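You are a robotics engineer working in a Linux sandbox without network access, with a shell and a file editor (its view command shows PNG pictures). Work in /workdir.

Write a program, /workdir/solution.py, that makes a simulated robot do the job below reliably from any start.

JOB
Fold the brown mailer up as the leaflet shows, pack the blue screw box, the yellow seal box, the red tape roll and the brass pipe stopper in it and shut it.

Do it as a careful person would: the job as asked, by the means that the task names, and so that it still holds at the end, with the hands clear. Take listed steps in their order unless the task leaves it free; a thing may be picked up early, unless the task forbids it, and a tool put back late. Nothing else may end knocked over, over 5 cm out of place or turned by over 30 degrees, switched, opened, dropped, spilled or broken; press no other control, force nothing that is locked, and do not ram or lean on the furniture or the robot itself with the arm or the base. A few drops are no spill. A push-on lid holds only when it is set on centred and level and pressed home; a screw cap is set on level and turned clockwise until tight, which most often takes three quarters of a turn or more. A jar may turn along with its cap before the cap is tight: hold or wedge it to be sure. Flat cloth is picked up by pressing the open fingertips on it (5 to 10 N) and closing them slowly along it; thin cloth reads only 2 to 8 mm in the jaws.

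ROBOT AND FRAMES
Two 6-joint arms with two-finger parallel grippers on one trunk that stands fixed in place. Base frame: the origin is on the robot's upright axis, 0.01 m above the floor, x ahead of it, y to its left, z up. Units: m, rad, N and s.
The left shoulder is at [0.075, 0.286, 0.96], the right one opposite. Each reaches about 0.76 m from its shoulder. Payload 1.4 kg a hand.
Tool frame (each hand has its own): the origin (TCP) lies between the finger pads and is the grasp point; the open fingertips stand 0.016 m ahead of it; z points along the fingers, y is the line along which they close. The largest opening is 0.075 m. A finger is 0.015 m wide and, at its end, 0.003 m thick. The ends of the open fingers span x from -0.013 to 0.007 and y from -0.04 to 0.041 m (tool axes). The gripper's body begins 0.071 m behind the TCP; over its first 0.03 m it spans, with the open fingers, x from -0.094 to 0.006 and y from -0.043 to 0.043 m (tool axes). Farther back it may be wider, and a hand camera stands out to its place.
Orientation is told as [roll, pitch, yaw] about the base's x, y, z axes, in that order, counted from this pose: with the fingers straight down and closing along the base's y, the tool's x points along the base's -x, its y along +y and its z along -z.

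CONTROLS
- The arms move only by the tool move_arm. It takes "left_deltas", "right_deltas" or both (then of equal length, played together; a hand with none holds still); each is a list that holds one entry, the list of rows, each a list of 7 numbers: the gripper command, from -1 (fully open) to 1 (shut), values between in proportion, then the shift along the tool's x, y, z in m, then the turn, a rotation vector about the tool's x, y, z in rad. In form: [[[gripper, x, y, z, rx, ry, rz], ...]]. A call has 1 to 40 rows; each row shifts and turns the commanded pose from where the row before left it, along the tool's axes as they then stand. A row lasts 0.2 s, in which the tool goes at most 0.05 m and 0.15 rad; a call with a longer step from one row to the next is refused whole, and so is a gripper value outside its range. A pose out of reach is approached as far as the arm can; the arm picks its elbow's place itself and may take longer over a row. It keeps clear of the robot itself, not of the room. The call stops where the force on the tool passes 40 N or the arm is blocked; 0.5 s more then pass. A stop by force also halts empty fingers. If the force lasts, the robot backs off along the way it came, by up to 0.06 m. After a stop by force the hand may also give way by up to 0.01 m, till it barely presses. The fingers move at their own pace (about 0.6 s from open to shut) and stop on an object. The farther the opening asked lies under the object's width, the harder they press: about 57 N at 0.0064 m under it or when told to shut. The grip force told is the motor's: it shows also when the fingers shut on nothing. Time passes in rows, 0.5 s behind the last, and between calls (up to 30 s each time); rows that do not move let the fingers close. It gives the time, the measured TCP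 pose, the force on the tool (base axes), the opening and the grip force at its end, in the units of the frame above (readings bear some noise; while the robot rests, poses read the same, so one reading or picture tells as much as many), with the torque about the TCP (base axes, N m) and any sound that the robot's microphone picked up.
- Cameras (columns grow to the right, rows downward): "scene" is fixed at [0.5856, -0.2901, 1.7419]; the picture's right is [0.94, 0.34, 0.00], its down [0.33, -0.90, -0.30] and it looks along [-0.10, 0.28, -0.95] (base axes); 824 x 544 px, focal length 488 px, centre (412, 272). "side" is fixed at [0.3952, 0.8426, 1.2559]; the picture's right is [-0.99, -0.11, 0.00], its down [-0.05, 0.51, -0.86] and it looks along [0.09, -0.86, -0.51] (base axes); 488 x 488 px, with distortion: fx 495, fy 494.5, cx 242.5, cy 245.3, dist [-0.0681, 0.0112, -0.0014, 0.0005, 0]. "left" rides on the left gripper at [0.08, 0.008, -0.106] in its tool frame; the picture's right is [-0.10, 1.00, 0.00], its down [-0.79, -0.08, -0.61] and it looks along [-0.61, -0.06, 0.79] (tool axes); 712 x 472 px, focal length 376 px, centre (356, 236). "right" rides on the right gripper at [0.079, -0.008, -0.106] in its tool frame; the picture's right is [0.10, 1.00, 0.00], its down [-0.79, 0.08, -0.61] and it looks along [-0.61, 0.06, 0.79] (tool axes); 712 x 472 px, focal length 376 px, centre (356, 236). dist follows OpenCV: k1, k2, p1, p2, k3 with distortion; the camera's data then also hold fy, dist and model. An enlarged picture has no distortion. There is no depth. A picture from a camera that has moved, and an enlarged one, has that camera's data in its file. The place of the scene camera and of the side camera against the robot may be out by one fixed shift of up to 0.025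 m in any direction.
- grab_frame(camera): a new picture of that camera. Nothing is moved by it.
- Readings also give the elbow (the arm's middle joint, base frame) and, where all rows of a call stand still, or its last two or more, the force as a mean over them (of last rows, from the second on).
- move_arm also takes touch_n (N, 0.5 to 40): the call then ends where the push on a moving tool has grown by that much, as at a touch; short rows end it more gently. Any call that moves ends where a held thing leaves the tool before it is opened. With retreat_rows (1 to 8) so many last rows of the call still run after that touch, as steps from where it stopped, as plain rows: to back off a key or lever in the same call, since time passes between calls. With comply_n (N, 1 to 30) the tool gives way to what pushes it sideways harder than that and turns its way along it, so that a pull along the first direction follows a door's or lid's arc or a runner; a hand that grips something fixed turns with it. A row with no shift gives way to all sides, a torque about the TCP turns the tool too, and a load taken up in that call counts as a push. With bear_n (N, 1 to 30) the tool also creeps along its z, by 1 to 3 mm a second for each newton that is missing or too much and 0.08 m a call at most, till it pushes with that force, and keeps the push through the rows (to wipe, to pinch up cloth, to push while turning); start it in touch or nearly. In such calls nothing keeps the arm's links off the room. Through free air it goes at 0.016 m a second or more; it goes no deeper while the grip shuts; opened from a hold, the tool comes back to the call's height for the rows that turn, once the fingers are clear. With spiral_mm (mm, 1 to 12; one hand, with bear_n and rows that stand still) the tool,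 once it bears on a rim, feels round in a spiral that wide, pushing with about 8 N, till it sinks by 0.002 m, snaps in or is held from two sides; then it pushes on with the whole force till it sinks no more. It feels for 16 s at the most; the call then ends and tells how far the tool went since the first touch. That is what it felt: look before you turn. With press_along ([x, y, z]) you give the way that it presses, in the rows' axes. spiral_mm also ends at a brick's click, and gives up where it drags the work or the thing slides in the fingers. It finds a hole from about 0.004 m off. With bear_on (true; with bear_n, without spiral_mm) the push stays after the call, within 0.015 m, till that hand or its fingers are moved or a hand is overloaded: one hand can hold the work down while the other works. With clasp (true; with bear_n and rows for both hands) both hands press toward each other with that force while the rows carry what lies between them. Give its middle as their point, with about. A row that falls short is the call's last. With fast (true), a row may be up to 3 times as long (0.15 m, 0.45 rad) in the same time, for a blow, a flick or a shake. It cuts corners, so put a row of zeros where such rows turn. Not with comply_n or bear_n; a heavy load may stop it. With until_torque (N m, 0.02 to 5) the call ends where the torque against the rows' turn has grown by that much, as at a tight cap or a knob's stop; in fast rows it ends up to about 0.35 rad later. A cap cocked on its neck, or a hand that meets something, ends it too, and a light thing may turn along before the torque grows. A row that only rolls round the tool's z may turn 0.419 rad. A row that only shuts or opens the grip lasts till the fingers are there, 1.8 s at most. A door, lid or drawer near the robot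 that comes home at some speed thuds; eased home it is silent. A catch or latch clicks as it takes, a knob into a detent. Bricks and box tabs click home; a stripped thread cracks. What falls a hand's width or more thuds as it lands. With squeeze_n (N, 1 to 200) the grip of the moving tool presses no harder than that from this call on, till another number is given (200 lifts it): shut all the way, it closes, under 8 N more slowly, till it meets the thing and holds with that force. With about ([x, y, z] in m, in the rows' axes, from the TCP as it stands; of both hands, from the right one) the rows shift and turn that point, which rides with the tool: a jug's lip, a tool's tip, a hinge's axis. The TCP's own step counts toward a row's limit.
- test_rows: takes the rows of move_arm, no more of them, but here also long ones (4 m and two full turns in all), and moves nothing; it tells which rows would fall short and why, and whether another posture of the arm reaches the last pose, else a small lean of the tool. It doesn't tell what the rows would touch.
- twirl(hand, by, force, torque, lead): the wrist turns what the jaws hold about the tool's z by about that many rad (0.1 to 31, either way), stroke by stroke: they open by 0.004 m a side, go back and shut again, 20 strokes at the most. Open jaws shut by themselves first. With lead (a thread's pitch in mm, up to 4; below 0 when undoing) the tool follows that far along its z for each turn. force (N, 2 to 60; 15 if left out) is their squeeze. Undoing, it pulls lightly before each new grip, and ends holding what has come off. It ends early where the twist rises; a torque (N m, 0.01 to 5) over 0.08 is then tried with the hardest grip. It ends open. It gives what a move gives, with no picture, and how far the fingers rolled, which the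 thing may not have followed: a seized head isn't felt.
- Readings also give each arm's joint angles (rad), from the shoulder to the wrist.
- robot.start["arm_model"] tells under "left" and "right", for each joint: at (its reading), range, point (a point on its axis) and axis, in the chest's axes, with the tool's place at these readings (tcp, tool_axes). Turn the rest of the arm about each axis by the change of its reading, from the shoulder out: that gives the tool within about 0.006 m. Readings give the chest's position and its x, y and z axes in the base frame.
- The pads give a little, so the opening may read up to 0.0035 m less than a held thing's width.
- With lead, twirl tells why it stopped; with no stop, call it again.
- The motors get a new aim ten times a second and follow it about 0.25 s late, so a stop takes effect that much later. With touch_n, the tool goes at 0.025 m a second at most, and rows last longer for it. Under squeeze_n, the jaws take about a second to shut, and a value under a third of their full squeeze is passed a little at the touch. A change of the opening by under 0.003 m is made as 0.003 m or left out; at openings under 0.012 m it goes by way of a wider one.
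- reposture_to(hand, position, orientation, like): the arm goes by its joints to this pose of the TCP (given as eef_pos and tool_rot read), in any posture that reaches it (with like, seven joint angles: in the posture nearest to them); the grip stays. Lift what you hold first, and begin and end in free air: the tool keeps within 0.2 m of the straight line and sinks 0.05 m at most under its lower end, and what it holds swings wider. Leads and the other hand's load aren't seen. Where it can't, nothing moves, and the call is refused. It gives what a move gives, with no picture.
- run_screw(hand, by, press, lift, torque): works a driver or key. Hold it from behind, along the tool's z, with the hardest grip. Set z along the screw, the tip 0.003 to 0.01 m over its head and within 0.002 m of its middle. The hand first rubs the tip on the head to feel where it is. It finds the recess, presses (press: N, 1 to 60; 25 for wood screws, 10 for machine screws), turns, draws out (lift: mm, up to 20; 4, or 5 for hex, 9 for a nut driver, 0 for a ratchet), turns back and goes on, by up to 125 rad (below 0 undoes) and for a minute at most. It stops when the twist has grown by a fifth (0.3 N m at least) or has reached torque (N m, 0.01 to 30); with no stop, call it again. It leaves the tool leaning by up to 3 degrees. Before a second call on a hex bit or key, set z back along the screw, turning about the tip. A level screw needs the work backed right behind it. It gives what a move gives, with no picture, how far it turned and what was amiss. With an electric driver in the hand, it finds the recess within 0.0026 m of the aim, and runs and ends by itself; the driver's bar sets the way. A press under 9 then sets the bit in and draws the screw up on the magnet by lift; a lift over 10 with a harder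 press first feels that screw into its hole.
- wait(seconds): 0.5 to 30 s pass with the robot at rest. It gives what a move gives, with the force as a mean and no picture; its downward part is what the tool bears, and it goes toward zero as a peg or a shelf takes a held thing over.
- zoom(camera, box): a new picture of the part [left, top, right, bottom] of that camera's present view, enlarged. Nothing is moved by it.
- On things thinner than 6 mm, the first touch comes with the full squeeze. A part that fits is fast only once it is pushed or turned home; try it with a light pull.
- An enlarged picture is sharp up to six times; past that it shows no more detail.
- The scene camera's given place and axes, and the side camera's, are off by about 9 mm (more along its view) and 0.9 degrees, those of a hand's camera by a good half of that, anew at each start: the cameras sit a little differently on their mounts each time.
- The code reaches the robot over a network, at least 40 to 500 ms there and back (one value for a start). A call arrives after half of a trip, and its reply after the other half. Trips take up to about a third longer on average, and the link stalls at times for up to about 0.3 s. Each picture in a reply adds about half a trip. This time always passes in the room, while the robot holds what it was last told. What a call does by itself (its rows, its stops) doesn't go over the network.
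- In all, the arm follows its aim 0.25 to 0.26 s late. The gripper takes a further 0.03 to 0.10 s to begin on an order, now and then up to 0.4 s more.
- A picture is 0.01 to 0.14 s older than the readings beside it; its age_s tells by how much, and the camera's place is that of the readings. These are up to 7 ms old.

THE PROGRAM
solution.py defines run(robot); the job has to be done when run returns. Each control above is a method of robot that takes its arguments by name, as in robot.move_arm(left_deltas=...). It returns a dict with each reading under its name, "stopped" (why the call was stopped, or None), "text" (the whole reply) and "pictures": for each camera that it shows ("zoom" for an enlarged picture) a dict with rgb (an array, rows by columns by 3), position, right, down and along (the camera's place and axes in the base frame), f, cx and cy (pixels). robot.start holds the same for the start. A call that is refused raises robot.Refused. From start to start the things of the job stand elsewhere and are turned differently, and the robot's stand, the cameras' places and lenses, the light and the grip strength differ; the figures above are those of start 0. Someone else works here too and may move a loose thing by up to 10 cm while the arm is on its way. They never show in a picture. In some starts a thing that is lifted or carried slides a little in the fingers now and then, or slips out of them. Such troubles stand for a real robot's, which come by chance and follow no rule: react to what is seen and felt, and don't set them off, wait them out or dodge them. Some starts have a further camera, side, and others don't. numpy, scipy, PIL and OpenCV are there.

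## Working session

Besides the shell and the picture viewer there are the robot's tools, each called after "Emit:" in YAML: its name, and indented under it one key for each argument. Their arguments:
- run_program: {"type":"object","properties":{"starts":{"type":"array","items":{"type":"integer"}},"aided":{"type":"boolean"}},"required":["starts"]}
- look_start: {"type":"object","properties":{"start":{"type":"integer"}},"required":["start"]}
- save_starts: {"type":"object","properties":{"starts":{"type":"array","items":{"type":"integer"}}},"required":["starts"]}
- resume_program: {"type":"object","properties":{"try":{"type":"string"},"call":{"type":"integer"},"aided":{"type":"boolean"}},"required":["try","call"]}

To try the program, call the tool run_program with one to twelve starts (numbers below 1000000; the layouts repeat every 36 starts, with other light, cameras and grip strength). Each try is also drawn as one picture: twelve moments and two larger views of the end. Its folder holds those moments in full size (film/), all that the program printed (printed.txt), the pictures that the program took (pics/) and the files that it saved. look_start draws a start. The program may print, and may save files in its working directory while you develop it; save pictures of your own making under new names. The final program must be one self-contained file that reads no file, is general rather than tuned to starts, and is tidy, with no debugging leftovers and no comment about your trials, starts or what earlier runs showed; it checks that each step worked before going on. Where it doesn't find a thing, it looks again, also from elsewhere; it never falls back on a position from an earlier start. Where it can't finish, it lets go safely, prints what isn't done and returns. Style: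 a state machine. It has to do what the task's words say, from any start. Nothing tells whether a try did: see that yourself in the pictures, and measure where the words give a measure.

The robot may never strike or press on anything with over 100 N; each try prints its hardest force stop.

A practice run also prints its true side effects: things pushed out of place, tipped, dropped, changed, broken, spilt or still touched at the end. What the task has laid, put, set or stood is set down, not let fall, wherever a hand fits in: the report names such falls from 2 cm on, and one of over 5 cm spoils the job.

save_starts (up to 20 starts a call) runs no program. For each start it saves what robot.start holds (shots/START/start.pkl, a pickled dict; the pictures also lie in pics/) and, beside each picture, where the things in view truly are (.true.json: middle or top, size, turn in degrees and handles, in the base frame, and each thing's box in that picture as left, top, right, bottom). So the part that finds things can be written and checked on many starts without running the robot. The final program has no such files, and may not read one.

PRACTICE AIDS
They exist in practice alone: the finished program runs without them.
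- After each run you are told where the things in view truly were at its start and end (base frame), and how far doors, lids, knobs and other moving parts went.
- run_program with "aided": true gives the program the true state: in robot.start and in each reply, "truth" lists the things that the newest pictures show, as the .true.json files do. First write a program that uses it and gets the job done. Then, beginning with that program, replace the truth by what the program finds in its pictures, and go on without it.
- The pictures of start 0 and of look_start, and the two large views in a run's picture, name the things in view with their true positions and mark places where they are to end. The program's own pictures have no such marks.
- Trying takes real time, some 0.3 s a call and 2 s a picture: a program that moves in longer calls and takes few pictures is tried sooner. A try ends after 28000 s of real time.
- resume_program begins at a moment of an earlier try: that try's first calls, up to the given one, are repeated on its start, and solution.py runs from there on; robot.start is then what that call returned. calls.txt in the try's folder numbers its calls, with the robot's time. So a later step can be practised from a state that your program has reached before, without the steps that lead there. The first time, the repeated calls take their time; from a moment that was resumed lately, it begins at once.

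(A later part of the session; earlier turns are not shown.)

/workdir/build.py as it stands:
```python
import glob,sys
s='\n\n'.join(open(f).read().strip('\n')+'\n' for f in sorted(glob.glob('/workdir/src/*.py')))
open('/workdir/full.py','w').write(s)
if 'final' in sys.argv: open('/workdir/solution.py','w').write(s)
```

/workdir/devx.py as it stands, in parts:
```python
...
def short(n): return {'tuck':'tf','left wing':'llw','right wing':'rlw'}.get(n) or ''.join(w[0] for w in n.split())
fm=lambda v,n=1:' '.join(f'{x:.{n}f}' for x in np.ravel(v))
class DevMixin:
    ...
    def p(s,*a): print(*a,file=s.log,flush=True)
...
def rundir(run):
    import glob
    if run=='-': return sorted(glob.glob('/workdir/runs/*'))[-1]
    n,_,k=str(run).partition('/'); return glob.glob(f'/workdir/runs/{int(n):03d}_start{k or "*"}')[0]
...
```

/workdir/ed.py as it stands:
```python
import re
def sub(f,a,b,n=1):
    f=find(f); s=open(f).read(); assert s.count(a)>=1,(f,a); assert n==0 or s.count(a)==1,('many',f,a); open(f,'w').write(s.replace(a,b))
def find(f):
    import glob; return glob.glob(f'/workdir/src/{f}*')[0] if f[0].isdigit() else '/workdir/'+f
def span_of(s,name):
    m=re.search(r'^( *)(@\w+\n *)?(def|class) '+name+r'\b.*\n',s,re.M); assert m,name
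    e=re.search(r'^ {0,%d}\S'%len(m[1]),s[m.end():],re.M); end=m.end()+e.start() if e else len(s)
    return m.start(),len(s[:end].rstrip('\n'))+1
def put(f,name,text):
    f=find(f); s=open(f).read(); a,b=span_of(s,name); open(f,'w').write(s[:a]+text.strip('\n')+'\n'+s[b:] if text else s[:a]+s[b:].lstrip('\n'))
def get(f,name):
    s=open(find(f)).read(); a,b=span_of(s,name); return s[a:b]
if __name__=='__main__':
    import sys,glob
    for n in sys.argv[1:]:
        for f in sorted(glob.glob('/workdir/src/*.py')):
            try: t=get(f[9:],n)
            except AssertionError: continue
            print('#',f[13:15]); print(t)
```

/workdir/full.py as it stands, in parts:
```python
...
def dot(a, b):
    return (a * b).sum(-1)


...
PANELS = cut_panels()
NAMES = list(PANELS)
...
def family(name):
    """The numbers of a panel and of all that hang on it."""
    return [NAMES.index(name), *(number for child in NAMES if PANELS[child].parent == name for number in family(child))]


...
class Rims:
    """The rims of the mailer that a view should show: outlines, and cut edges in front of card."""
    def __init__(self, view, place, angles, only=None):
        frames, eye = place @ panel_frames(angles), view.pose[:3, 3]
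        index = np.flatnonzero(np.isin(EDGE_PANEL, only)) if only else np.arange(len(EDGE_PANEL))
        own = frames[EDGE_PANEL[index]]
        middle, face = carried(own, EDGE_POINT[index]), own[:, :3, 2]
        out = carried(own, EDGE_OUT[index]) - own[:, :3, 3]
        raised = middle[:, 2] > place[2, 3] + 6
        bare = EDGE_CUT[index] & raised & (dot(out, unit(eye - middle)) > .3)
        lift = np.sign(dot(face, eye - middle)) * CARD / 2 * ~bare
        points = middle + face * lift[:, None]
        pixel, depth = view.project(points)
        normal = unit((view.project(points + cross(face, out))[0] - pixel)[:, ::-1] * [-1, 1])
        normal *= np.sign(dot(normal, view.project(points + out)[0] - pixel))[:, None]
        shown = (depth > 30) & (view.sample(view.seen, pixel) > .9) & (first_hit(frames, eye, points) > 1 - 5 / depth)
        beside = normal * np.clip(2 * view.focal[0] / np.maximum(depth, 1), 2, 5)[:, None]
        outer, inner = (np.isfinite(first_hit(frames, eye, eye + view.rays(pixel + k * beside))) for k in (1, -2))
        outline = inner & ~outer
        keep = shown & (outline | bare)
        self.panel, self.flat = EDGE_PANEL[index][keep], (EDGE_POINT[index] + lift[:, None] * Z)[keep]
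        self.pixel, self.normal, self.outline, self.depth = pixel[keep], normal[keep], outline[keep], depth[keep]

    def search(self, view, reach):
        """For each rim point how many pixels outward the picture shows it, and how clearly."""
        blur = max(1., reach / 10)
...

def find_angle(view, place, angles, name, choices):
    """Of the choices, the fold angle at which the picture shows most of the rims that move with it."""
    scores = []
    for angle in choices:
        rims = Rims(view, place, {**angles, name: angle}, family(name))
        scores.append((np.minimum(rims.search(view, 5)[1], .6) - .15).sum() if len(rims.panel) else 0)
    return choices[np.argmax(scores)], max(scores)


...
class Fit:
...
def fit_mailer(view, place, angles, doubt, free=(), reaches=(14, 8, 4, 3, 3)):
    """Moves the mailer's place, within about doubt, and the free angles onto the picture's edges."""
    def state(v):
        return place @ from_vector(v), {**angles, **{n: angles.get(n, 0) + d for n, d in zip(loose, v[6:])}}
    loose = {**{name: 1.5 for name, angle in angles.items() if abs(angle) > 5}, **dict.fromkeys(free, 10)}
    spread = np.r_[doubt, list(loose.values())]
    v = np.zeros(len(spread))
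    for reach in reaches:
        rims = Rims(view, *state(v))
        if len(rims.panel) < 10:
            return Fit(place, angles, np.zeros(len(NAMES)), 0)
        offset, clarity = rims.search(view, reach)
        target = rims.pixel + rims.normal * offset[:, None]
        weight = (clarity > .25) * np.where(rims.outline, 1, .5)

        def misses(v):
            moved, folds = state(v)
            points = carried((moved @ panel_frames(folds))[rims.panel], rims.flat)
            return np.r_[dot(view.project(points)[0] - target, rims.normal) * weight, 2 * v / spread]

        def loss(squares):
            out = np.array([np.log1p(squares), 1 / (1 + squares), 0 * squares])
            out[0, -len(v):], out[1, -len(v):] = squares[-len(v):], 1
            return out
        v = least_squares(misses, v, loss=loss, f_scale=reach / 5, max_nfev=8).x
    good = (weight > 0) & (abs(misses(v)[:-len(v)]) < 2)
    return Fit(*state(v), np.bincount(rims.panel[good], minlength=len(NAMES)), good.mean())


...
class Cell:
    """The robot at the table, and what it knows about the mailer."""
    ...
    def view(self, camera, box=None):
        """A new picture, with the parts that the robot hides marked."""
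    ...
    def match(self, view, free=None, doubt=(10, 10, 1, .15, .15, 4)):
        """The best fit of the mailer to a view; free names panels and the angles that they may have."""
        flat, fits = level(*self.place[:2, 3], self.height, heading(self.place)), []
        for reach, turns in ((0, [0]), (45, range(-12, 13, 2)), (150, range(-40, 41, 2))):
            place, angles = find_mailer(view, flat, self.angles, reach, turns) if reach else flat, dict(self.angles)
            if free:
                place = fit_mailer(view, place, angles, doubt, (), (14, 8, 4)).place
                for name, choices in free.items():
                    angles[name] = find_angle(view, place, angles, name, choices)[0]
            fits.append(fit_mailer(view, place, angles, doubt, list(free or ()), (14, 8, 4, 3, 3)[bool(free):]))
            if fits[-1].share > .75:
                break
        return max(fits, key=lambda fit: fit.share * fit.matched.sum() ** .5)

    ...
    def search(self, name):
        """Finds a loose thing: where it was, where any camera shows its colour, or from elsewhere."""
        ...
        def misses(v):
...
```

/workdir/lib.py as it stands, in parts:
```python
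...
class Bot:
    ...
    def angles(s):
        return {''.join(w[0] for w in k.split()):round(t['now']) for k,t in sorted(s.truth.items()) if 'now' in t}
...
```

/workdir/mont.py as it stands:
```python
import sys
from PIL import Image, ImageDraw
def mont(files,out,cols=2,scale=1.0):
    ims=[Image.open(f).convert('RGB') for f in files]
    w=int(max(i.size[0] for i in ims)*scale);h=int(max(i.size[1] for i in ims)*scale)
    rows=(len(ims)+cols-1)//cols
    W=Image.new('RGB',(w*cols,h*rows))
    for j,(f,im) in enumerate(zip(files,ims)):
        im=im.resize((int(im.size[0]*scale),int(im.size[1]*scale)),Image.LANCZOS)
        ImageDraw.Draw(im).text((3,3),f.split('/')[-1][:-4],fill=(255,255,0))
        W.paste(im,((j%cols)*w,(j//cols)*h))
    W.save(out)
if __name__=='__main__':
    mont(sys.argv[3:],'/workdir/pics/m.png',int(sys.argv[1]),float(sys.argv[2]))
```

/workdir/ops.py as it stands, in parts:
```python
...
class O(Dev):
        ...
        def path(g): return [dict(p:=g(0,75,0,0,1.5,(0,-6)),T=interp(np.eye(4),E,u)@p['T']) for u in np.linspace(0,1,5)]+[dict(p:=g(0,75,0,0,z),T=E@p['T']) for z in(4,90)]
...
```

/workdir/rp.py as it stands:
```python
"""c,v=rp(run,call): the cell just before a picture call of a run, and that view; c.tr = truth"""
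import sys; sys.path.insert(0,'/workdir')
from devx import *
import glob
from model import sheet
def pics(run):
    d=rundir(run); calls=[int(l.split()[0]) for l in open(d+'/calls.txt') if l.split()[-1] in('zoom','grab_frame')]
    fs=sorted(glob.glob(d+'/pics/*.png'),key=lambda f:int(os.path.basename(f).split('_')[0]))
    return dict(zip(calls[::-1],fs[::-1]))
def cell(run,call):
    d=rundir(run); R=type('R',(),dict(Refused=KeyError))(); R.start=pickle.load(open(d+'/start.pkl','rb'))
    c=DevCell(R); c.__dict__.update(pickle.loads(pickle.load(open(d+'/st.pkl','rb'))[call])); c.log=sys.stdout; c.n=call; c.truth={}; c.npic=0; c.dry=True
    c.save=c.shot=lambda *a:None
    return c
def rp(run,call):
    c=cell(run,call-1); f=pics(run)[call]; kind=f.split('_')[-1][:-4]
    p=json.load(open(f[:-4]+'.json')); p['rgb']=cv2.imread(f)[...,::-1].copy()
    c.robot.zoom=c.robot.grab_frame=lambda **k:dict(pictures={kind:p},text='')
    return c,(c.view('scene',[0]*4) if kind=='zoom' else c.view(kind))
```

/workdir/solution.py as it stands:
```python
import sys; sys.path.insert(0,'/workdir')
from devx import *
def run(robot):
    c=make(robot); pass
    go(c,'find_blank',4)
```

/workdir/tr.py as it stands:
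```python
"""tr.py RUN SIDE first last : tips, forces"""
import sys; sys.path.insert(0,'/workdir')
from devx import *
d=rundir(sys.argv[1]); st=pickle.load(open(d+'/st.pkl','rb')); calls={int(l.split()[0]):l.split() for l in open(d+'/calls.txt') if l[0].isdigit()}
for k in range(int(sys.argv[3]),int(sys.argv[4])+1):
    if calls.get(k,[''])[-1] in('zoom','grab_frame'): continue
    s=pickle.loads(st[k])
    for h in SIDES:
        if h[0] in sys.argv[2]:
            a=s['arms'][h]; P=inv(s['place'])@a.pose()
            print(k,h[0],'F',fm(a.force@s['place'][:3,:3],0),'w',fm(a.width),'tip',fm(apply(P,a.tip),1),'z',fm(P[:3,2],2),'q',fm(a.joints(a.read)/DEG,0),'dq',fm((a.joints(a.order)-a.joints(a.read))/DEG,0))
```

Emit:
run_program:
  starts: [37,40,66,52]
  aided: true

```text
start 37: the program ran to its end; ended at 1101 s after 370 calls; force stops 4, the hardest at 52 N; side effects: order box left back ear is still touched; picture: runs/095_start37/film.png
truly, at the start (base frame, m): brown mailer middle [0.246, 0.128, 0.746], turned -75.0 degrees; blue screw box middle [0.552, -0.145, 0.757], turned 165.0 degrees; brown mailer inside top [0.249, 0.129, 0.748], turned -75.0 degrees; yellow seal box middle [0.592, -0.22, 0.757], turned 165.0 degrees; red tape roll middle [0.634, -0.105, 0.757], turned 161.0 degrees; brass pipe stopper middle [0.567, -0.073, 0.759], turned 161.0 degrees; brown mailer back wall middle [0.332, 0.152, 0.746], turned to -0.0 degrees (shut 90.0, open 0.0); brown mailer right back ear middle [0.361, 0.041, 0.746], turned to 0.0 degrees (shut 90.0, open 0.0); brown mailer right outer wall middle [0.279, 0.007, 0.746], turned to -0.0 degrees (shut 90.0, open 0.0); brown mailer lid middle [0.416, 0.175, 0.746], turned to -0.0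 degrees (shut 90.0, open 0.0); brown mailer right lid wing middle [0.444, 0.073, 0.746], turned to 0.0 degrees (shut 90.0, open 0.0); brown mailer right wall top middle [0.289, -0.028, 0.746], turned to 0.0 degrees (shut 90.0, open 0.0); brown mailer right inner wall middle [0.298, -0.062, 0.746], turned to 0.0 degrees (shut 90.0, open 0.0); brown mailer front wall middle [0.16, 0.104, 0.746], turned to 0.0 degrees (shut 90.0, open 0.0); brown mailer left back ear middle [0.299, 0.262, 0.746], turned to 0.0 degrees (shut 90.0, open 0.0); brown mailer right front ear middle [0.192, -0.006, 0.746], turned to -0.0 degrees (shut 90.0, open 0.0)
truly, at the end (base frame, m): brown mailer middle [0.43, 0.084, 0.746], turned -82.0 degrees; blue screw box middle [0.552, -0.145, 0.757], turned 165.0 degrees; brown mailer inside top [0.433, 0.085, 0.748], turned -82.0 degrees; yellow seal box middle [0.592, -0.22, 0.757], turned 165.0 degrees; red tape roll middle [0.634, -0.105, 0.757], turned 161.0 degrees; brass pipe stopper middle [0.567, -0.073, 0.759], turned 161.0 degrees; brown mailer left back ear middle [0.449, 0.178, 0.778], turned to 90.3 degrees (shut 90.0, open 0.0); brown mailer left front ear middle [0.385, 0.172, 0.779], turned to 84.7 degrees (shut 90.0, open 0.0); brown mailer left outer wall middle [0.413, 0.209, 0.747], turned to 0.5 degrees (shut 90.0, open 0.0); brown mailer left wall top middle [0.408, 0.245, 0.747], turned to 0.4 degrees (shut 90.0, open 0.0); brown mailer left lid wing middle [0.473, 0.197, 0.867], turned to 0.1 degrees (shut 90.0, open 0.0); brown mailer back wall middle [0.486, 0.092, 0.779], turned to 89.4 degrees (shut 90.0, open 0.0); brown mailer left inner wall middle [0.404, 0.278, 0.759], turned to 21.4 degrees (shut 90.0,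 open 0.0); brown mailer front wall middle [0.372, 0.077, 0.779], turned to 87.4 degrees (shut 90.0, open 0.0); brown mailer lid middle [0.487, 0.092, 0.866], turned to -0.1 degrees (shut 90.0, open 0.0); brown mailer right back ear middle [0.473, -0.001, 0.778], turned to 88.8 degrees (shut 90.0, open 0.0)
truly, parts that move: brown mailer back wall turns from 90 (shut) to 0 (open) degrees: -0 at the start, -0.2 to 91.7 on the way, 89.4 at the end; brown mailer right back ear turns from 90 (shut) to 0 (open) degrees: 0 at the start, 0 to 166.9 on the way, 88.8 at the end; brown mailer right outer wall turns from 90 (shut) to 0 (open) degrees: -0 at the start, -0.1 to 1.2 on the way, 0 at the end; brown mailer lid turns from 90 (shut) to 0 (open) degrees: -0 at the start, -0.6 to 0.6 on the way, -0.1 at the end; brown mailer right lid wing turns from 90 (shut) to 0 (open) degrees: 0 at the start, 0 to 0.4 on the way, 0.4 at the end; brown mailer right wall top turns from 90 (shut) to 0 (open) degrees: 0 at the start, -0.2 to 1.6 on the way, 0.3 at the end; brown mailer right inner wall turns from 90 (shut) to 0 (open) degrees: 0 at the start, 0 to 45.8 on the way, 23.3 at the end; brown mailer front wall turns from 90 (shut) to 0 (open) degrees: 0 at the start, 0 to 147.6 on the way, 87.4 at the end
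Setback in lock_right_wall: stopped in row 5 (left hand): the force on the tool passed its limit at 52 N (the readings are from after the stop); the commanded pose is now the measured one
Setback in lock_right_wall: stopped in row 3 (left hand): the force on the tool passed its limit at 42 N (the readings are from after the stop); the commanded pose is now the measured one
Setback in lock_right_wall: stopped in row 3 (left hand): the force on the tool passed its limit at 47 N (the readings are from after the stop); the commanded pose is now the measured one
Setback in lock_right_wall: stopped in row 3 (left hand): the force on the tool passed its limit at 42 N (the readings are from after the stop); the commanded pose is now the measured one

start 40: the program ran to its end; ended at 1687 s after 532 calls; force stops 0; side effects: order box front is still touched; picture: runs/095_start40/film.png
truly, at the start (base frame, m): brown mailer middle [0.328, 0.239, 0.754], turned -35.0 degrees; blue screw box middle [0.665, 0.049, 0.764], turned -95.0 degrees; brown mailer inside top [0.33, 0.242, 0.755], turned -35.0 degrees; yellow seal box middle [0.731, 0.101, 0.764], turned -95.0 degrees; red tape roll middle [0.611, 0.122, 0.764], turned -99.0 degrees; brass pipe stopper middle [0.592, 0.05, 0.766], turned -99.0 degrees; brown mailer front wall middle [0.277, 0.166, 0.754], turned to 0.0 degrees (shut 90.0, open 0.0); brown mailer back wall middle [0.38, 0.311, 0.754], turned to -0.0 degrees (shut 90.0, open 0.0); brown mailer left outer wall middle [0.225, 0.311, 0.754], turned to -0.0 degrees (shut 90.0, open 0.0); brown mailer left front ear middle [0.184, 0.234, 0.754], turned to -0.0 degrees (shut 90.0, open 0.0); brown mailer left back ear middle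 [0.285, 0.377, 0.754], turned to 0.0 degrees (shut 90.0, open 0.0); brown mailer right outer wall middle [0.431, 0.166, 0.754], turned to -0.0 degrees (shut 90.0, open 0.0); brown mailer left wall top middle [0.196, 0.332, 0.754], turned to 0.0 degrees (shut 90.0, open 0.0); brown mailer right front ear middle [0.371, 0.101, 0.754], turned to -0.0 degrees (shut 90.0, open 0.0); brown mailer right back ear middle [0.473, 0.244, 0.754], turned to 0.0 degrees (shut 90.0, open 0.0); brown mailer right wall top middle [0.46, 0.145, 0.754], turned to 0.0 degrees (shut 90.0, open 0.0)
truly, at the end (base frame, m): brown mailer middle [0.371, 0.116, 0.754], turned -76.0 degrees; blue screw box middle [0.376, 0.167, 0.763], turned 16.0 degrees; brown mailer inside top [0.374, 0.117, 0.755], turned -76.0 degrees; yellow seal box middle [0.414, 0.096, 0.763], turned -75.0 degrees; red tape roll middle [0.356, 0.077, 0.763], turned -6.0 degrees; brass pipe stopper middle [0.334, 0.157, 0.765], turned -47.0 degrees; brown mailer left front ear middle [0.318, 0.196, 0.785], turned to 89.5 degrees (shut 90.0, open 0.0); brown mailer tuck flap middle [0.403, 0.125, 0.949], turned to 44.2 degrees (shut 90.0, open 0.0); brown mailer left wall top middle [0.348, 0.204, 0.819], turned to 88.6 degrees (shut 90.0, open 0.0); brown mailer left inner wall middle [0.349, 0.2, 0.787], turned to 90.8 degrees (shut 90.0, open 0.0); brown mailer left outer wall middle [0.347, 0.207, 0.787], turned to 89.6 degrees (shut 90.0, open 0.0); brown mailer front wall middle [0.316, 0.102, 0.786], turned to 90.3 degrees (shut 90.0, open 0.0); brown mailer left back ear middle [0.379, 0.212, 0.785], turned to 89.5 degrees (shut 90.0, open 0.0); brown mailer right lid wing middle [0.421, 0.05, 0.874], turned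 to 102.1 degrees (shut 90.0, open 0.0); brown mailer lid middle [0.424, 0.13, 0.874], turned to 1.4 degrees (shut 90.0, open 0.0); brown mailer back wall middle [0.425, 0.13, 0.787], turned to 89.8 degrees (shut 90.0, open 0.0)
truly, parts that move: brown mailer front wall turns from 90 (shut) to 0 (open) degrees: 0 at the start, 0 to 147 on the way, 90.3 at the end; brown mailer back wall turns from 90 (shut) to 0 (open) degrees: -0 at the start, -0.2 to 91.6 on the way, 89.8 at the end; brown mailer left outer wall turns from 90 (shut) to 0 (open) degrees: -0 at the start, -0.1 to 90.4 on the way, 89.6 at the end; brown mailer left front ear turns from 90 (shut) to 0 (open) degrees: -0 at the start, -25 to 160 on the way, 89.5 at the end; brown mailer left back ear turns from 90 (shut) to 0 (open) degrees: 0 at the start, 0 to 167.2 on the way, 89.5 at the end; brown mailer right outer wall turns from 90 (shut) to 0 (open) degrees: -0 at the start, -0.1 to 90.5 on the way, 89.6 at the end; brown mailer left wall top turns from 90 (shut) to 0 (open) degrees: 0 at the start, -2.5 to 90.3 on the way, 88.6 at the end; brown mailer right front ear turns from 90 (shut) to 0 (open) degrees: -0 at the start, -25 to 159.5 on the way, 89.5 at the end
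Setback in fold_tuck: the tuck does not stay bent
Setback in fold_tuck: the right hand does not hold what it should
Setback in fold_tuck: the right hand does not hold what it should
Setback in fold_tuck: the right hand does not hold what it should

start 66: the program ran to its end; ended at 1686 s after 543 calls; force stops 1, the hardest at 42 N; side effects: none; picture: runs/095_start66/film.png
truly, at the start (base frame, m): brown mailer middle [0.319, 0.12, 0.753], turned -70.0 degrees; blue screw box middle [0.576, -0.108, 0.763], turned -114.0 degrees; brown mailer inside top [0.322, 0.121, 0.754], turned -70.0 degrees; yellow seal box middle [0.656, -0.08, 0.763], turned -114.0 degrees; red tape roll middle [0.549, -0.021, 0.763], turned -118.0 degrees; brass pipe stopper middle [0.507, -0.083, 0.765], turned -118.0 degrees; brown mailer front wall middle [0.235, 0.09, 0.753], turned to 0.0 degrees (shut 90.0, open 0.0); brown mailer left outer wall middle [0.276, 0.238, 0.753], turned to -0.0 degrees (shut 90.0, open 0.0); brown mailer back wall middle [0.402, 0.15, 0.753], turned to -0.0 degrees (shut 90.0, open 0.0); brown mailer left front ear middle [0.197, 0.198, 0.753], turned to -0.0 degrees (shut 90.0, open 0.0); brown mailer left back ear middle [0.362, 0.258, 0.753], turned to 0.0 degrees (shut 90.0, open 0.0); brown mailer left wall top middle [0.263, 0.272, 0.753], turned to 0.0 degrees (shut 90.0, open 0.0); brown mailer right outer wall middle [0.362, 0.002, 0.753], turned to -0.0 degrees (shut 90.0, open 0.0); brown mailer left inner wall middle [0.251, 0.305, 0.753], turned to 0.0 degrees (shut 90.0, open 0.0); brown mailer right front ear middle [0.276, -0.018, 0.753], turned to -0.0 degrees (shut 90.0, open 0.0); brown mailer right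 back ear middle [0.44, 0.042, 0.753], turned to 0.0 degrees (shut 90.0, open 0.0)
truly, at the end (base frame, m): brown mailer middle [0.353, 0.045, 0.753], turned -98.0 degrees; blue screw box middle [0.38, 0.086, 0.762], turned 173.0 degrees; yellow seal box middle [0.374, -0.001, 0.762], turned 172.0 degrees; brass pipe stopper middle [0.331, 0.096, 0.764], turned 147.0 degrees; brown mailer left front ear middle [0.334, 0.139, 0.784], turned to 89.5 degrees (shut 90.0, open 0.0); brown mailer left wall top middle [0.365, 0.135, 0.818], turned to 87.8 degrees (shut 90.0, open 0.0); brown mailer left outer wall middle [0.366, 0.138, 0.786], turned to 89.6 degrees (shut 90.0, open 0.0); brown mailer left inner wall middle [0.365, 0.131, 0.786], turned to 91.6 degrees (shut 90.0, open 0.0); brown mailer left lid wing middle [0.365, 0.121, 0.792], turned to 103.2 degrees (shut 90.0, open 0.0); brown mailer left back ear middle [0.396, 0.131, 0.784], turned to 89.5 degrees (shut 90.0, open 0.0); brown mailer front wall middle [0.297, 0.053, 0.785], turned to 89.4 degrees (shut 90.0, open 0.0); brown mailer tuck flap middle [0.3, 0.052, 0.784], turned to 88.1 degrees (shut 90.0, open 0.0); brown mailer lid middle [0.354, 0.045, 0.816], turned to 91.5 degrees (shut 90.0, open 0.0); brown mailer right wall top middle [0.341, -0.044, 0.818], turned to 87.4 degrees (shut 90.0, open 0.0)
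truly, parts that move: brown mailer front wall turns from 90 (shut) to 0 (open) degrees: 0 at the start, 0 to 147.4 on the way, 89.4 at the end; brown mailer left outer wall turns from 90 (shut) to 0 (open) degrees: -0 at the start, -0 to 90.5 on the way, 89.6 at the end; brown mailer back wall turns from 90 (shut) to 0 (open) degrees: -0 at the start, -0.1 to 91.9 on the way, 91 at the end; brown mailer left front ear turns from 90 (shut) to 0 (open) degrees: -0 at the start, -26.4 to 159.2 on the way, 89.5 at the end; brown mailer left back ear turns from 90 (shut) to 0 (open) degrees: 0 at the start, 0 to 164 on the way, 89.5 at the end; brown mailer left wall top turns from 90 (shut) to 0 (open) degrees: 0 at the start, -2.9 to 89 on the way, 87.8 at the end; brown mailer right outer wall turns from 90 (shut) to 0 (open) degrees: -0 at the start, -0 to 90.4 on the way, 89.6 at the end; brown mailer left inner wall turns from 90 (shut) to 0 (open) degrees: 0 at the start, 0 to 139.4 on the way, 91.6 at the end
Setback in lift_edges: stopped in row 13 (left hand): the force on the tool passed its limit at 42 N (the readings are from after the stop); the commanded pose is now the measured one
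The mailer is folded, packed and shut.

start 52: the program ran to its end; ended at 1497 s after 474 calls; force stops 2, the hardest at 40 N; side effects: order box front is still touched; picture: runs/095_start52/film.png
truly, at the start (base frame, m): brown mailer middle [0.356, 0.179, 0.746], turned -33.0 degrees; blue screw box middle [0.648, -0.071, 0.757], turned -132.0 degrees; brown mailer inside top [0.358, 0.182, 0.748], turned -33.0 degrees; yellow seal box middle [0.733, -0.069, 0.757], turned -132.0 degrees; red tape roll middle [0.649, 0.02, 0.757], turned -136.0 degrees; brass pipe stopper middle [0.59, -0.025, 0.759], turned -136.0 degrees; brown mailer back wall middle [0.404, 0.254, 0.746], turned to -0.0 degrees (shut 90.0, open 0.0); brown mailer front wall middle [0.308, 0.104, 0.746], turned to 0.0 degrees (shut 90.0, open 0.0); brown mailer left outer wall middle [0.25, 0.247, 0.746], turned to -0.0 degrees (shut 90.0, open 0.0); brown mailer right outer wall middle [0.462, 0.11, 0.746], turned to -0.0 degrees (shut 90.0, open 0.0); brown mailer left back ear middle [0.307, 0.315, 0.746], turned to 0.0 degrees (shut 90.0, open 0.0); brown mailer left front ear middle [0.212, 0.167, 0.746], turned to -0.0 degrees (shut 90.0, open 0.0); brown mailer right back ear middle [0.5, 0.19, 0.746], turned to 0.0 degrees (shut 90.0, open 0.0); brown mailer right front ear middle [0.405, 0.043, 0.746], turned to -0.0 degrees (shut 90.0, open 0.0); brown mailer left wall top middle [0.22, 0.266, 0.746], turned to 0.0 degrees (shut 90.0, open 0.0); brown mailer right wall top middle [0.492, 0.091, 0.746], turned to 0.0 degrees (shut 90.0, open 0.0)
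truly, at the end (base frame, m): brown mailer middle [0.404, 0.061, 0.746], turned -81.0 degrees; blue screw box middle [0.415, 0.116, 0.756], turned -164.0 degrees; brown mailer inside top [0.408, 0.062, 0.748], turned -81.0 degrees; yellow seal box middle [0.438, 0.029, 0.756], turned -171.0 degrees; red tape roll middle [0.376, 0.046, 0.756], turned -25.0 degrees; brass pipe stopper middle [0.369, 0.102, 0.758], turned -72.0 degrees; brown mailer left front ear middle [0.359, 0.145, 0.777], turned to 89.5 degrees (shut 90.0, open 0.0); brown mailer tuck flap middle [0.439, 0.067, 0.942], turned to 43.2 degrees (shut 90.0, open 0.0); brown mailer left wall top middle [0.39, 0.15, 0.811], turned to 88.3 degrees (shut 90.0, open 0.0); brown mailer left inner wall middle [0.391, 0.146, 0.78], turned to 91.1 degrees (shut 90.0, open 0.0); brown mailer front wall middle [0.348, 0.052, 0.779], turned to 90.1 degrees (shut 90.0, open 0.0); brown mailer left outer wall middle [0.39, 0.153, 0.779], turned to 89.6 degrees (shut 90.0, open 0.0); brown mailer left back ear middle [0.421, 0.155, 0.778], turned to 89.5 degrees (shut 90.0, open 0.0); brown mailer right lid wing middle [0.448, -0.01, 0.866], turned to 102.4 degrees (shut 90.0, open 0.0); brown mailer lid middle [0.46, 0.07, 0.866], turned to 0.9 degrees (shut 90.0, open 0.0); brown mailer back wall middle [0.46, 0.07, 0.779], turned to 89.6 degrees (shut 90.0, open 0.0)
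truly, parts that move: brown mailer back wall turns from 90 (shut) to 0 (open) degrees: -0 at the start, -0.2 to 91.1 on the way, 89.6 at the end; brown mailer front wall turns from 90 (shut) to 0 (open) degrees: 0 at the start, 0 to 146.6 on the way, 90.1 at the end; brown mailer left outer wall turns from 90 (shut) to 0 (open) degrees: -0 at the start, -0.1 to 90.4 on the way, 89.6 at the end; brown mailer right outer wall turns from 90 (shut) to 0 (open) degrees: -0 at the start, -0.1 to 90.4 on the way, 89.6 at the end; brown mailer left back ear turns from 90 (shut) to 0 (open) degrees: 0 at the start, 0 to 164.6 on the way, 89.5 at the end; brown mailer left front ear turns from 90 (shut) to 0 (open) degrees: -0 at the start, -23.5 to 159.3 on the way, 89.5 at the end; brown mailer right back ear turns from 90 (shut) to 0 (open) degrees: 0 at the start, 0 to 168.7 on the way, 89.5 at the end; brown mailer right front ear turns from 90 (shut) to 0 (open) degrees: -0 at the start, -23.5 to 159.7 on the way, 89.5 at the end
Setback in lift_edges: stopped in row 13 (left hand): the force on the tool passed its limit at 40 N (the readings are from after the stop); the commanded pose is now the measured one
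Setback in stand_flaps: stopped in row 1 (left hand): the force on the tool passed its limit at 40 N (the readings are from after the stop); the commanded pose is now the measured one
Setback in fold_tuck: the tuck does not stay bent
Setback in fold_tuck: the right hand does not hold what it should
```

```bash
cd /workdir
cat > sl <<'E'
#!/bin/sh
# sl RUNDIRGLOB STATE [lines] [cols]
sed -n "/== .* $2/,\$p" runs/$1/log.txt | grep -v "travel err\|^ lag" | sed 's/ blue:.*//; s/ (the readings.*//' | cut -c1-${4:-130} | head -${3:-20}
E
chmod +x sl; ./sl 095_start37 lock_right_wall 22; python3 tr.py 95/37 l 338 352 | cut -c1-130; ./sl 095_start40 fold_tuck 16;  ./sl 095_start52 fold_tuck 8
```

```text
== 333 lock_right_wall
V48 c334 0.89/611 d -0 -0 -0 -0 bw=40/26 | fw87 lbe97 lfe94 liw21
choose left -1 -47 -90 80 0 ease 0.27 | -1 45 93 30 | -1 30 165 0
V49 c338 0.85/643 d 0 2 -0 1 bw=62/83 | bw92 fw87 lbe88 lfe94 liw21
  c339 STOP stopped in row 5 (left hand): the force on the tool passed its limit at 52 N
  c339 !! left hand out of reach, approached as far as the arm can: row 5 (row 5: the arm would meet the robot's body; short by 0.
!! 339 stopped in row 5 (left hand): the force on the tool passed its limit at 52 N
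   at lock_right_wall hold_back _told move move move send send
S50 c340 failed bw84 lfe95 liw21 @13 8 -0 y-1 t2
== 343 lock_right_wall
V51 c344 0.84/551 d 3 -3 0 1 bw=44/21 | fw87 lfe84 liw21
choose left -1 -47 -90 80 0 ease 0.25 | -1 45 93 30 | -1 30 165 0
V52 c348 0.84/647 d 1 2 0 -0 bw=62/84 | fw87 lfe84 liw21
  c349 STOP stopped in row 3 (left hand): the force on the tool passed its limit at 42 N
!! 349 stopped in row 3 (left hand): the force on the tool passed its limit at 42 N
   at lock_right_wall hold_back _told move move move send send
S53 c350 failed fw87 lfe84 liw21 @12 10 -3 y-1 t0
== 353 lock_right_wall
V54 c354 0.82/554 d 0 3 -0 0 bw=43/21 | fw87 lfe84 liw21
choose left -1 -47 -90 80 0 ease 0.28 | -1 45 93 30 | -1 30 165 0
V55 c358 0.75/350 d 2 2 0 1 bw=62/6 | fw87 lbe88 lfe84 liw21
  c359 STOP stopped in row 3 (left hand): the force on the tool passed its limit at 47 N
339 l F -1 -0 7 w 2.3 tip -89.7 38.5 36.4 z 0.00 0.91 -0.41 q 29 32 152 -68 119 16 dq 0 0 0 0 0 0
341 l F 0 0 4 w 39.9 tip -89.4 36.9 32.4 z 0.01 0.91 -0.42 q 29 33 152 -68 119 16 dq 0 -1 0 -0 1 -0
342 l F 0 0 -0 w 39.9 tip -89.2 31.8 96.7 z 0.01 0.88 -0.48 q 29 10 149 -39 118 16 dq 0 -2 1 -3 1 -0
343 l F -0 0 -1 w 74.9 tip -336.7 -223.1 220.5 z -0.17 -0.00 -0.99 q -58 -35 126 80 95 86 dq 0 0 0 0 0 0
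345 l F -1 -1 0 w 60.0 tip -90.5 45.7 93.0 z -0.01 0.26 -0.97 q 18 28 96 39 95 22 dq -0 -0 0 0 -0 -0
346 l F 1 2 2 w 2.3 tip -88.9 61.8 41.6 z 0.00 -0.04 -1.00 q 14 52 69 59 88 19 dq 0 0 -0 0 -0 -0
347 l F 1 -3 21 w 2.3 tip -88.1 30.0 30.7 z 0.01 0.70 -0.71 q 25 22 139 -21 109 23 dq 0 1 1 12 -3 -0
349 l F -1 -1 4 w 2.3 tip -91.5 32.6 31.6 z -0.01 0.82 -0.58 q 28 24 146 -42 116 21 dq 0 0 0 0 0 0
351 l F 1 -0 0 w 39.9 tip -94.5 21.2 20.2 z -0.02 0.78 -0.62 q 28 24 146 -39 116 22 dq 0 -0 0 -4 1 -0
352 l F 1 -0 -1 w 39.9 tip -96.4 13.2 87.3 z -0.02 0.74 -0.68 q 28 7 140 -11 114 21 dq 0 -1 1 -4 2 0
== 485 fold_tuck
V73 c488 0.90/579 d 1 -3 -0 -1 | 
choose right -1 62 45 57 175 ease 0.19 | -1 20 -55 -56
  c493 the left forearm leant on something, up to 4 N 
S74 c495 tuck rlw102 tf77 @6 9 -1 y-1 t0
V75 c501 0.81/585 d 1 -1 0 -1 tf=16/96 | tf44
!! 501 the tuck does not stay bent
   at fold_tuck
S76 c502 failed tf44 @5 11 -1 y-0 t0
== 502 fold_tuck
V77 c503 0.80/582 d 0 -0 0 -0 | tf44
choose right -1 38 45 57 175 ease 0.13 | -1 30 -55 -56
!! 507 the right hand does not hold what it should
   at fold_tuck crease_tuck take expect
S78 c508 failed bw86 l-12 rlw102 tf65 @6 9 -1 y-0 t0
== 514 fold_tuck
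== 451 fold_tuck
V69 c454 0.91/583 d -0 -2 -0 -1 | lwt88
choose right -1 54 45 57 175 ease 0.29 | -1 30 -55 -56
S70 c461 tuck lwt88 rlw102 rwt87 tf76 @2 14 -3 y-0 t0
V71 c467 0.77/563 d 1 -1 0 -1 tf=10/81 | lwt88 tf43
!! 467 the tuck does not stay bent
   at fold_tuck
S72 c468 failed lwt88 tf43 @1 14 -4 y0 t0
```

```bash
cd /workdir && python3 mont.py 2 0.75 runs/095_start37/{r49,v49}.png runs/095_start40/{r75,v75}.png
```

```text
(no output)
```

View /workdir/pics/m.png

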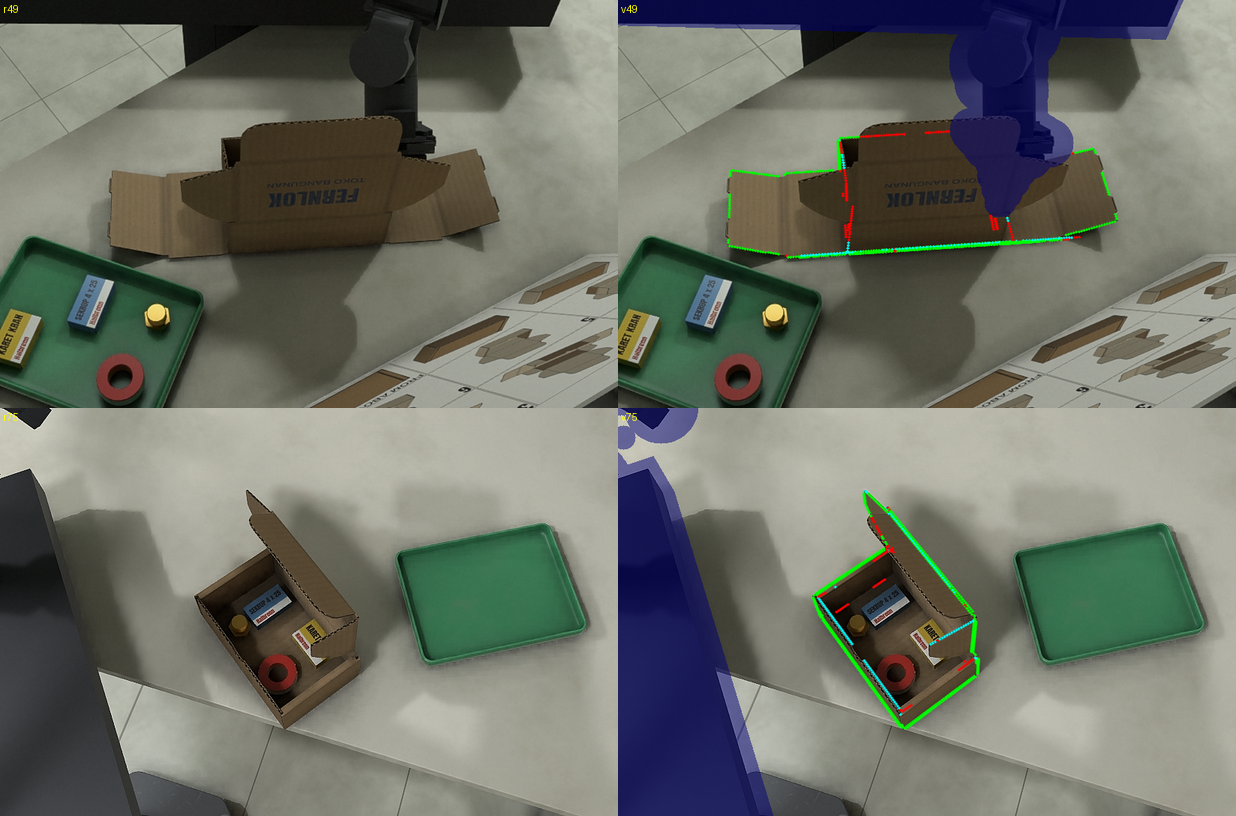

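```bash
cd /workdir && cat > ang.py <<'E'
"""ang.py RUNS : re-measure free angles on all stored pictures; prints errors"""
import sys; sys.path.insert(0,'/workdir')
from rp import *
import re
from multiprocessing import Pool
LONG={short(n):n for n in NAMES}
def one(run):
    d=rundir(run); out=[]; P=pics(run)
    for l in open(d+'/log.txt'):
        m=re.match(r'V\d+ c(\d+) (\S+) .* (\w+)=(-?\d+)/\d+ \| (.*)',l)
        if not m: continue
        k,n=int(m[1]),LONG[m[3]]; t=re.search(r'\b'+m[3]+r'(-?\d+)',m[5]); c,v=rp(run,k)
        if n=='back wall' and 'zoom' in P[k] and abs(c.arms['left'].width)<5: c.angles[n]=91; ch=range(60,105,2); t=t or [0,90]
        else: ch={'back wall':range(0,60,2),'tuck':range(0,70,4)}.get(n,range(0,112,4))
        if not t: continue
        f=Cell.match(c,v,{n:ch}); out.append((m[3],'z' if 'zoom' in P[k] else 'h',int(t[1]),int(m[4]),f.angles[n],f.share,f.matched.sum(),float(m[2].split('/')[0]),run,k))
    return out
with Pool(2) as p: R=sum(p.map(one,sys.argv[1:]),[])
for key in sorted({r[:2] for r in R}):
    rs=[r for r in R if r[:2]==key]; print(key,len(rs),'old',fm([np.median([abs(r[3]-r[2]) for r in rs]),max(abs(r[3]-r[2]) for r in rs)]),'new',fm([np.median([abs(r[4]-r[2]) for r in rs]),max(abs(r[4]-r[2]) for r in rs)]),'min share',fm([min(r[7] for r in rs),min(r[5] for r in rs)],2),fm(min(r[6] for r in rs),0),[(r[8],r[9],r[2],round(r[4])) for r in rs if abs(r[4]-r[2])>6])
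E
python3 - <<'E'
from ed import *
sub('40','''outline[keep], depth[keep]
''','''outline[keep], depth[keep]
        crowd = np.exp(-(cdist(self.pixel, self.pixel) * self.depth / view.focal[0]) ** 2 / 8).sum(1)
        self.worth = np.minimum(1, 1.7 / crowd)         # points that fall together count as one
''')
put('40','find_angle','''
def find_angle(view, place, angles, name, choices):
    """Of the choices, the fold angle at which the picture shows most of the rims that move with it."""
    def score(angle):
        rims = Rims(view, place, {**angles, name: angle}, [NAMES.index(PANELS[name].parent), *family(name)])
        return dot(np.minimum(rims.search(view, 5)[1], .6) - .15, rims.worth) if len(rims.panel) else 0
    return max(choices, key=score)
''')
sub('50','name, choices)[0]','name, choices)')
sub('40','''    good = (weight > 0) & (abs(misses(v)[:-len(v)]) < 2)
    return Fit(*state(v), np.bincount(rims.panel[good], minlength=len(NAMES)), good.mean())''','''    good = (weight > 0) * (abs(misses(v)[:-len(v)]) < 2) * rims.worth
    return Fit(*state(v), np.bincount(rims.panel, good, len(NAMES)), good.sum() / rims.worth.sum())''')
E
python3 build.py; time OMP_NUM_THREADS=1 python3 ang.py 93/48 93/53 94/39 94/41 94/64 95/37 95/40 95/52 95/66
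```

```text
('bw', 'z') 22 old 1.0 30.0 new 0.8 2.1 min share 0.72 0.77 201 []
('fw', 'h') 19 old 1.0 6.0 new 0.9 5.3 min share 0.43 0.69 104 []
('fw', 'z') 12 old 2.0 5.0 new 2.2 5.4 min share 0.71 0.78 437 []
('lbe', 'h') 18 old 1.0 2.0 new 0.7 1.5 min share 0.87 0.86 162 []
('lfe', 'h') 9 old 1.0 2.0 new 1.0 1.9 min share 0.71 0.74 248 []
('liw', 'h') 10 old 1.0 1.0 new 0.5 1.2 min share 0.84 0.84 112 []
('rbe', 'h') 18 old 1.0 1.0 new 0.7 1.3 min share 0.76 0.76 150 []
('rfe', 'h') 9 old 1.0 2.0 new 0.9 1.8 min share 0.65 0.65 205 []
('riw', 'h') 9 old 0.0 1.0 new 0.4 1.2 min share 0.83 0.83 115 []
('tf', 'z') 7 old 8.0 33.0 new 4.9 28.5 min share 0.77 0.74 246 [('93/53', 441, 42, 53), ('94/64', 550, 42, 50), ('95/40', 501, 44, 16)]
real	0m49.748s
user	1m25.552s
sys	0m1.148s
```

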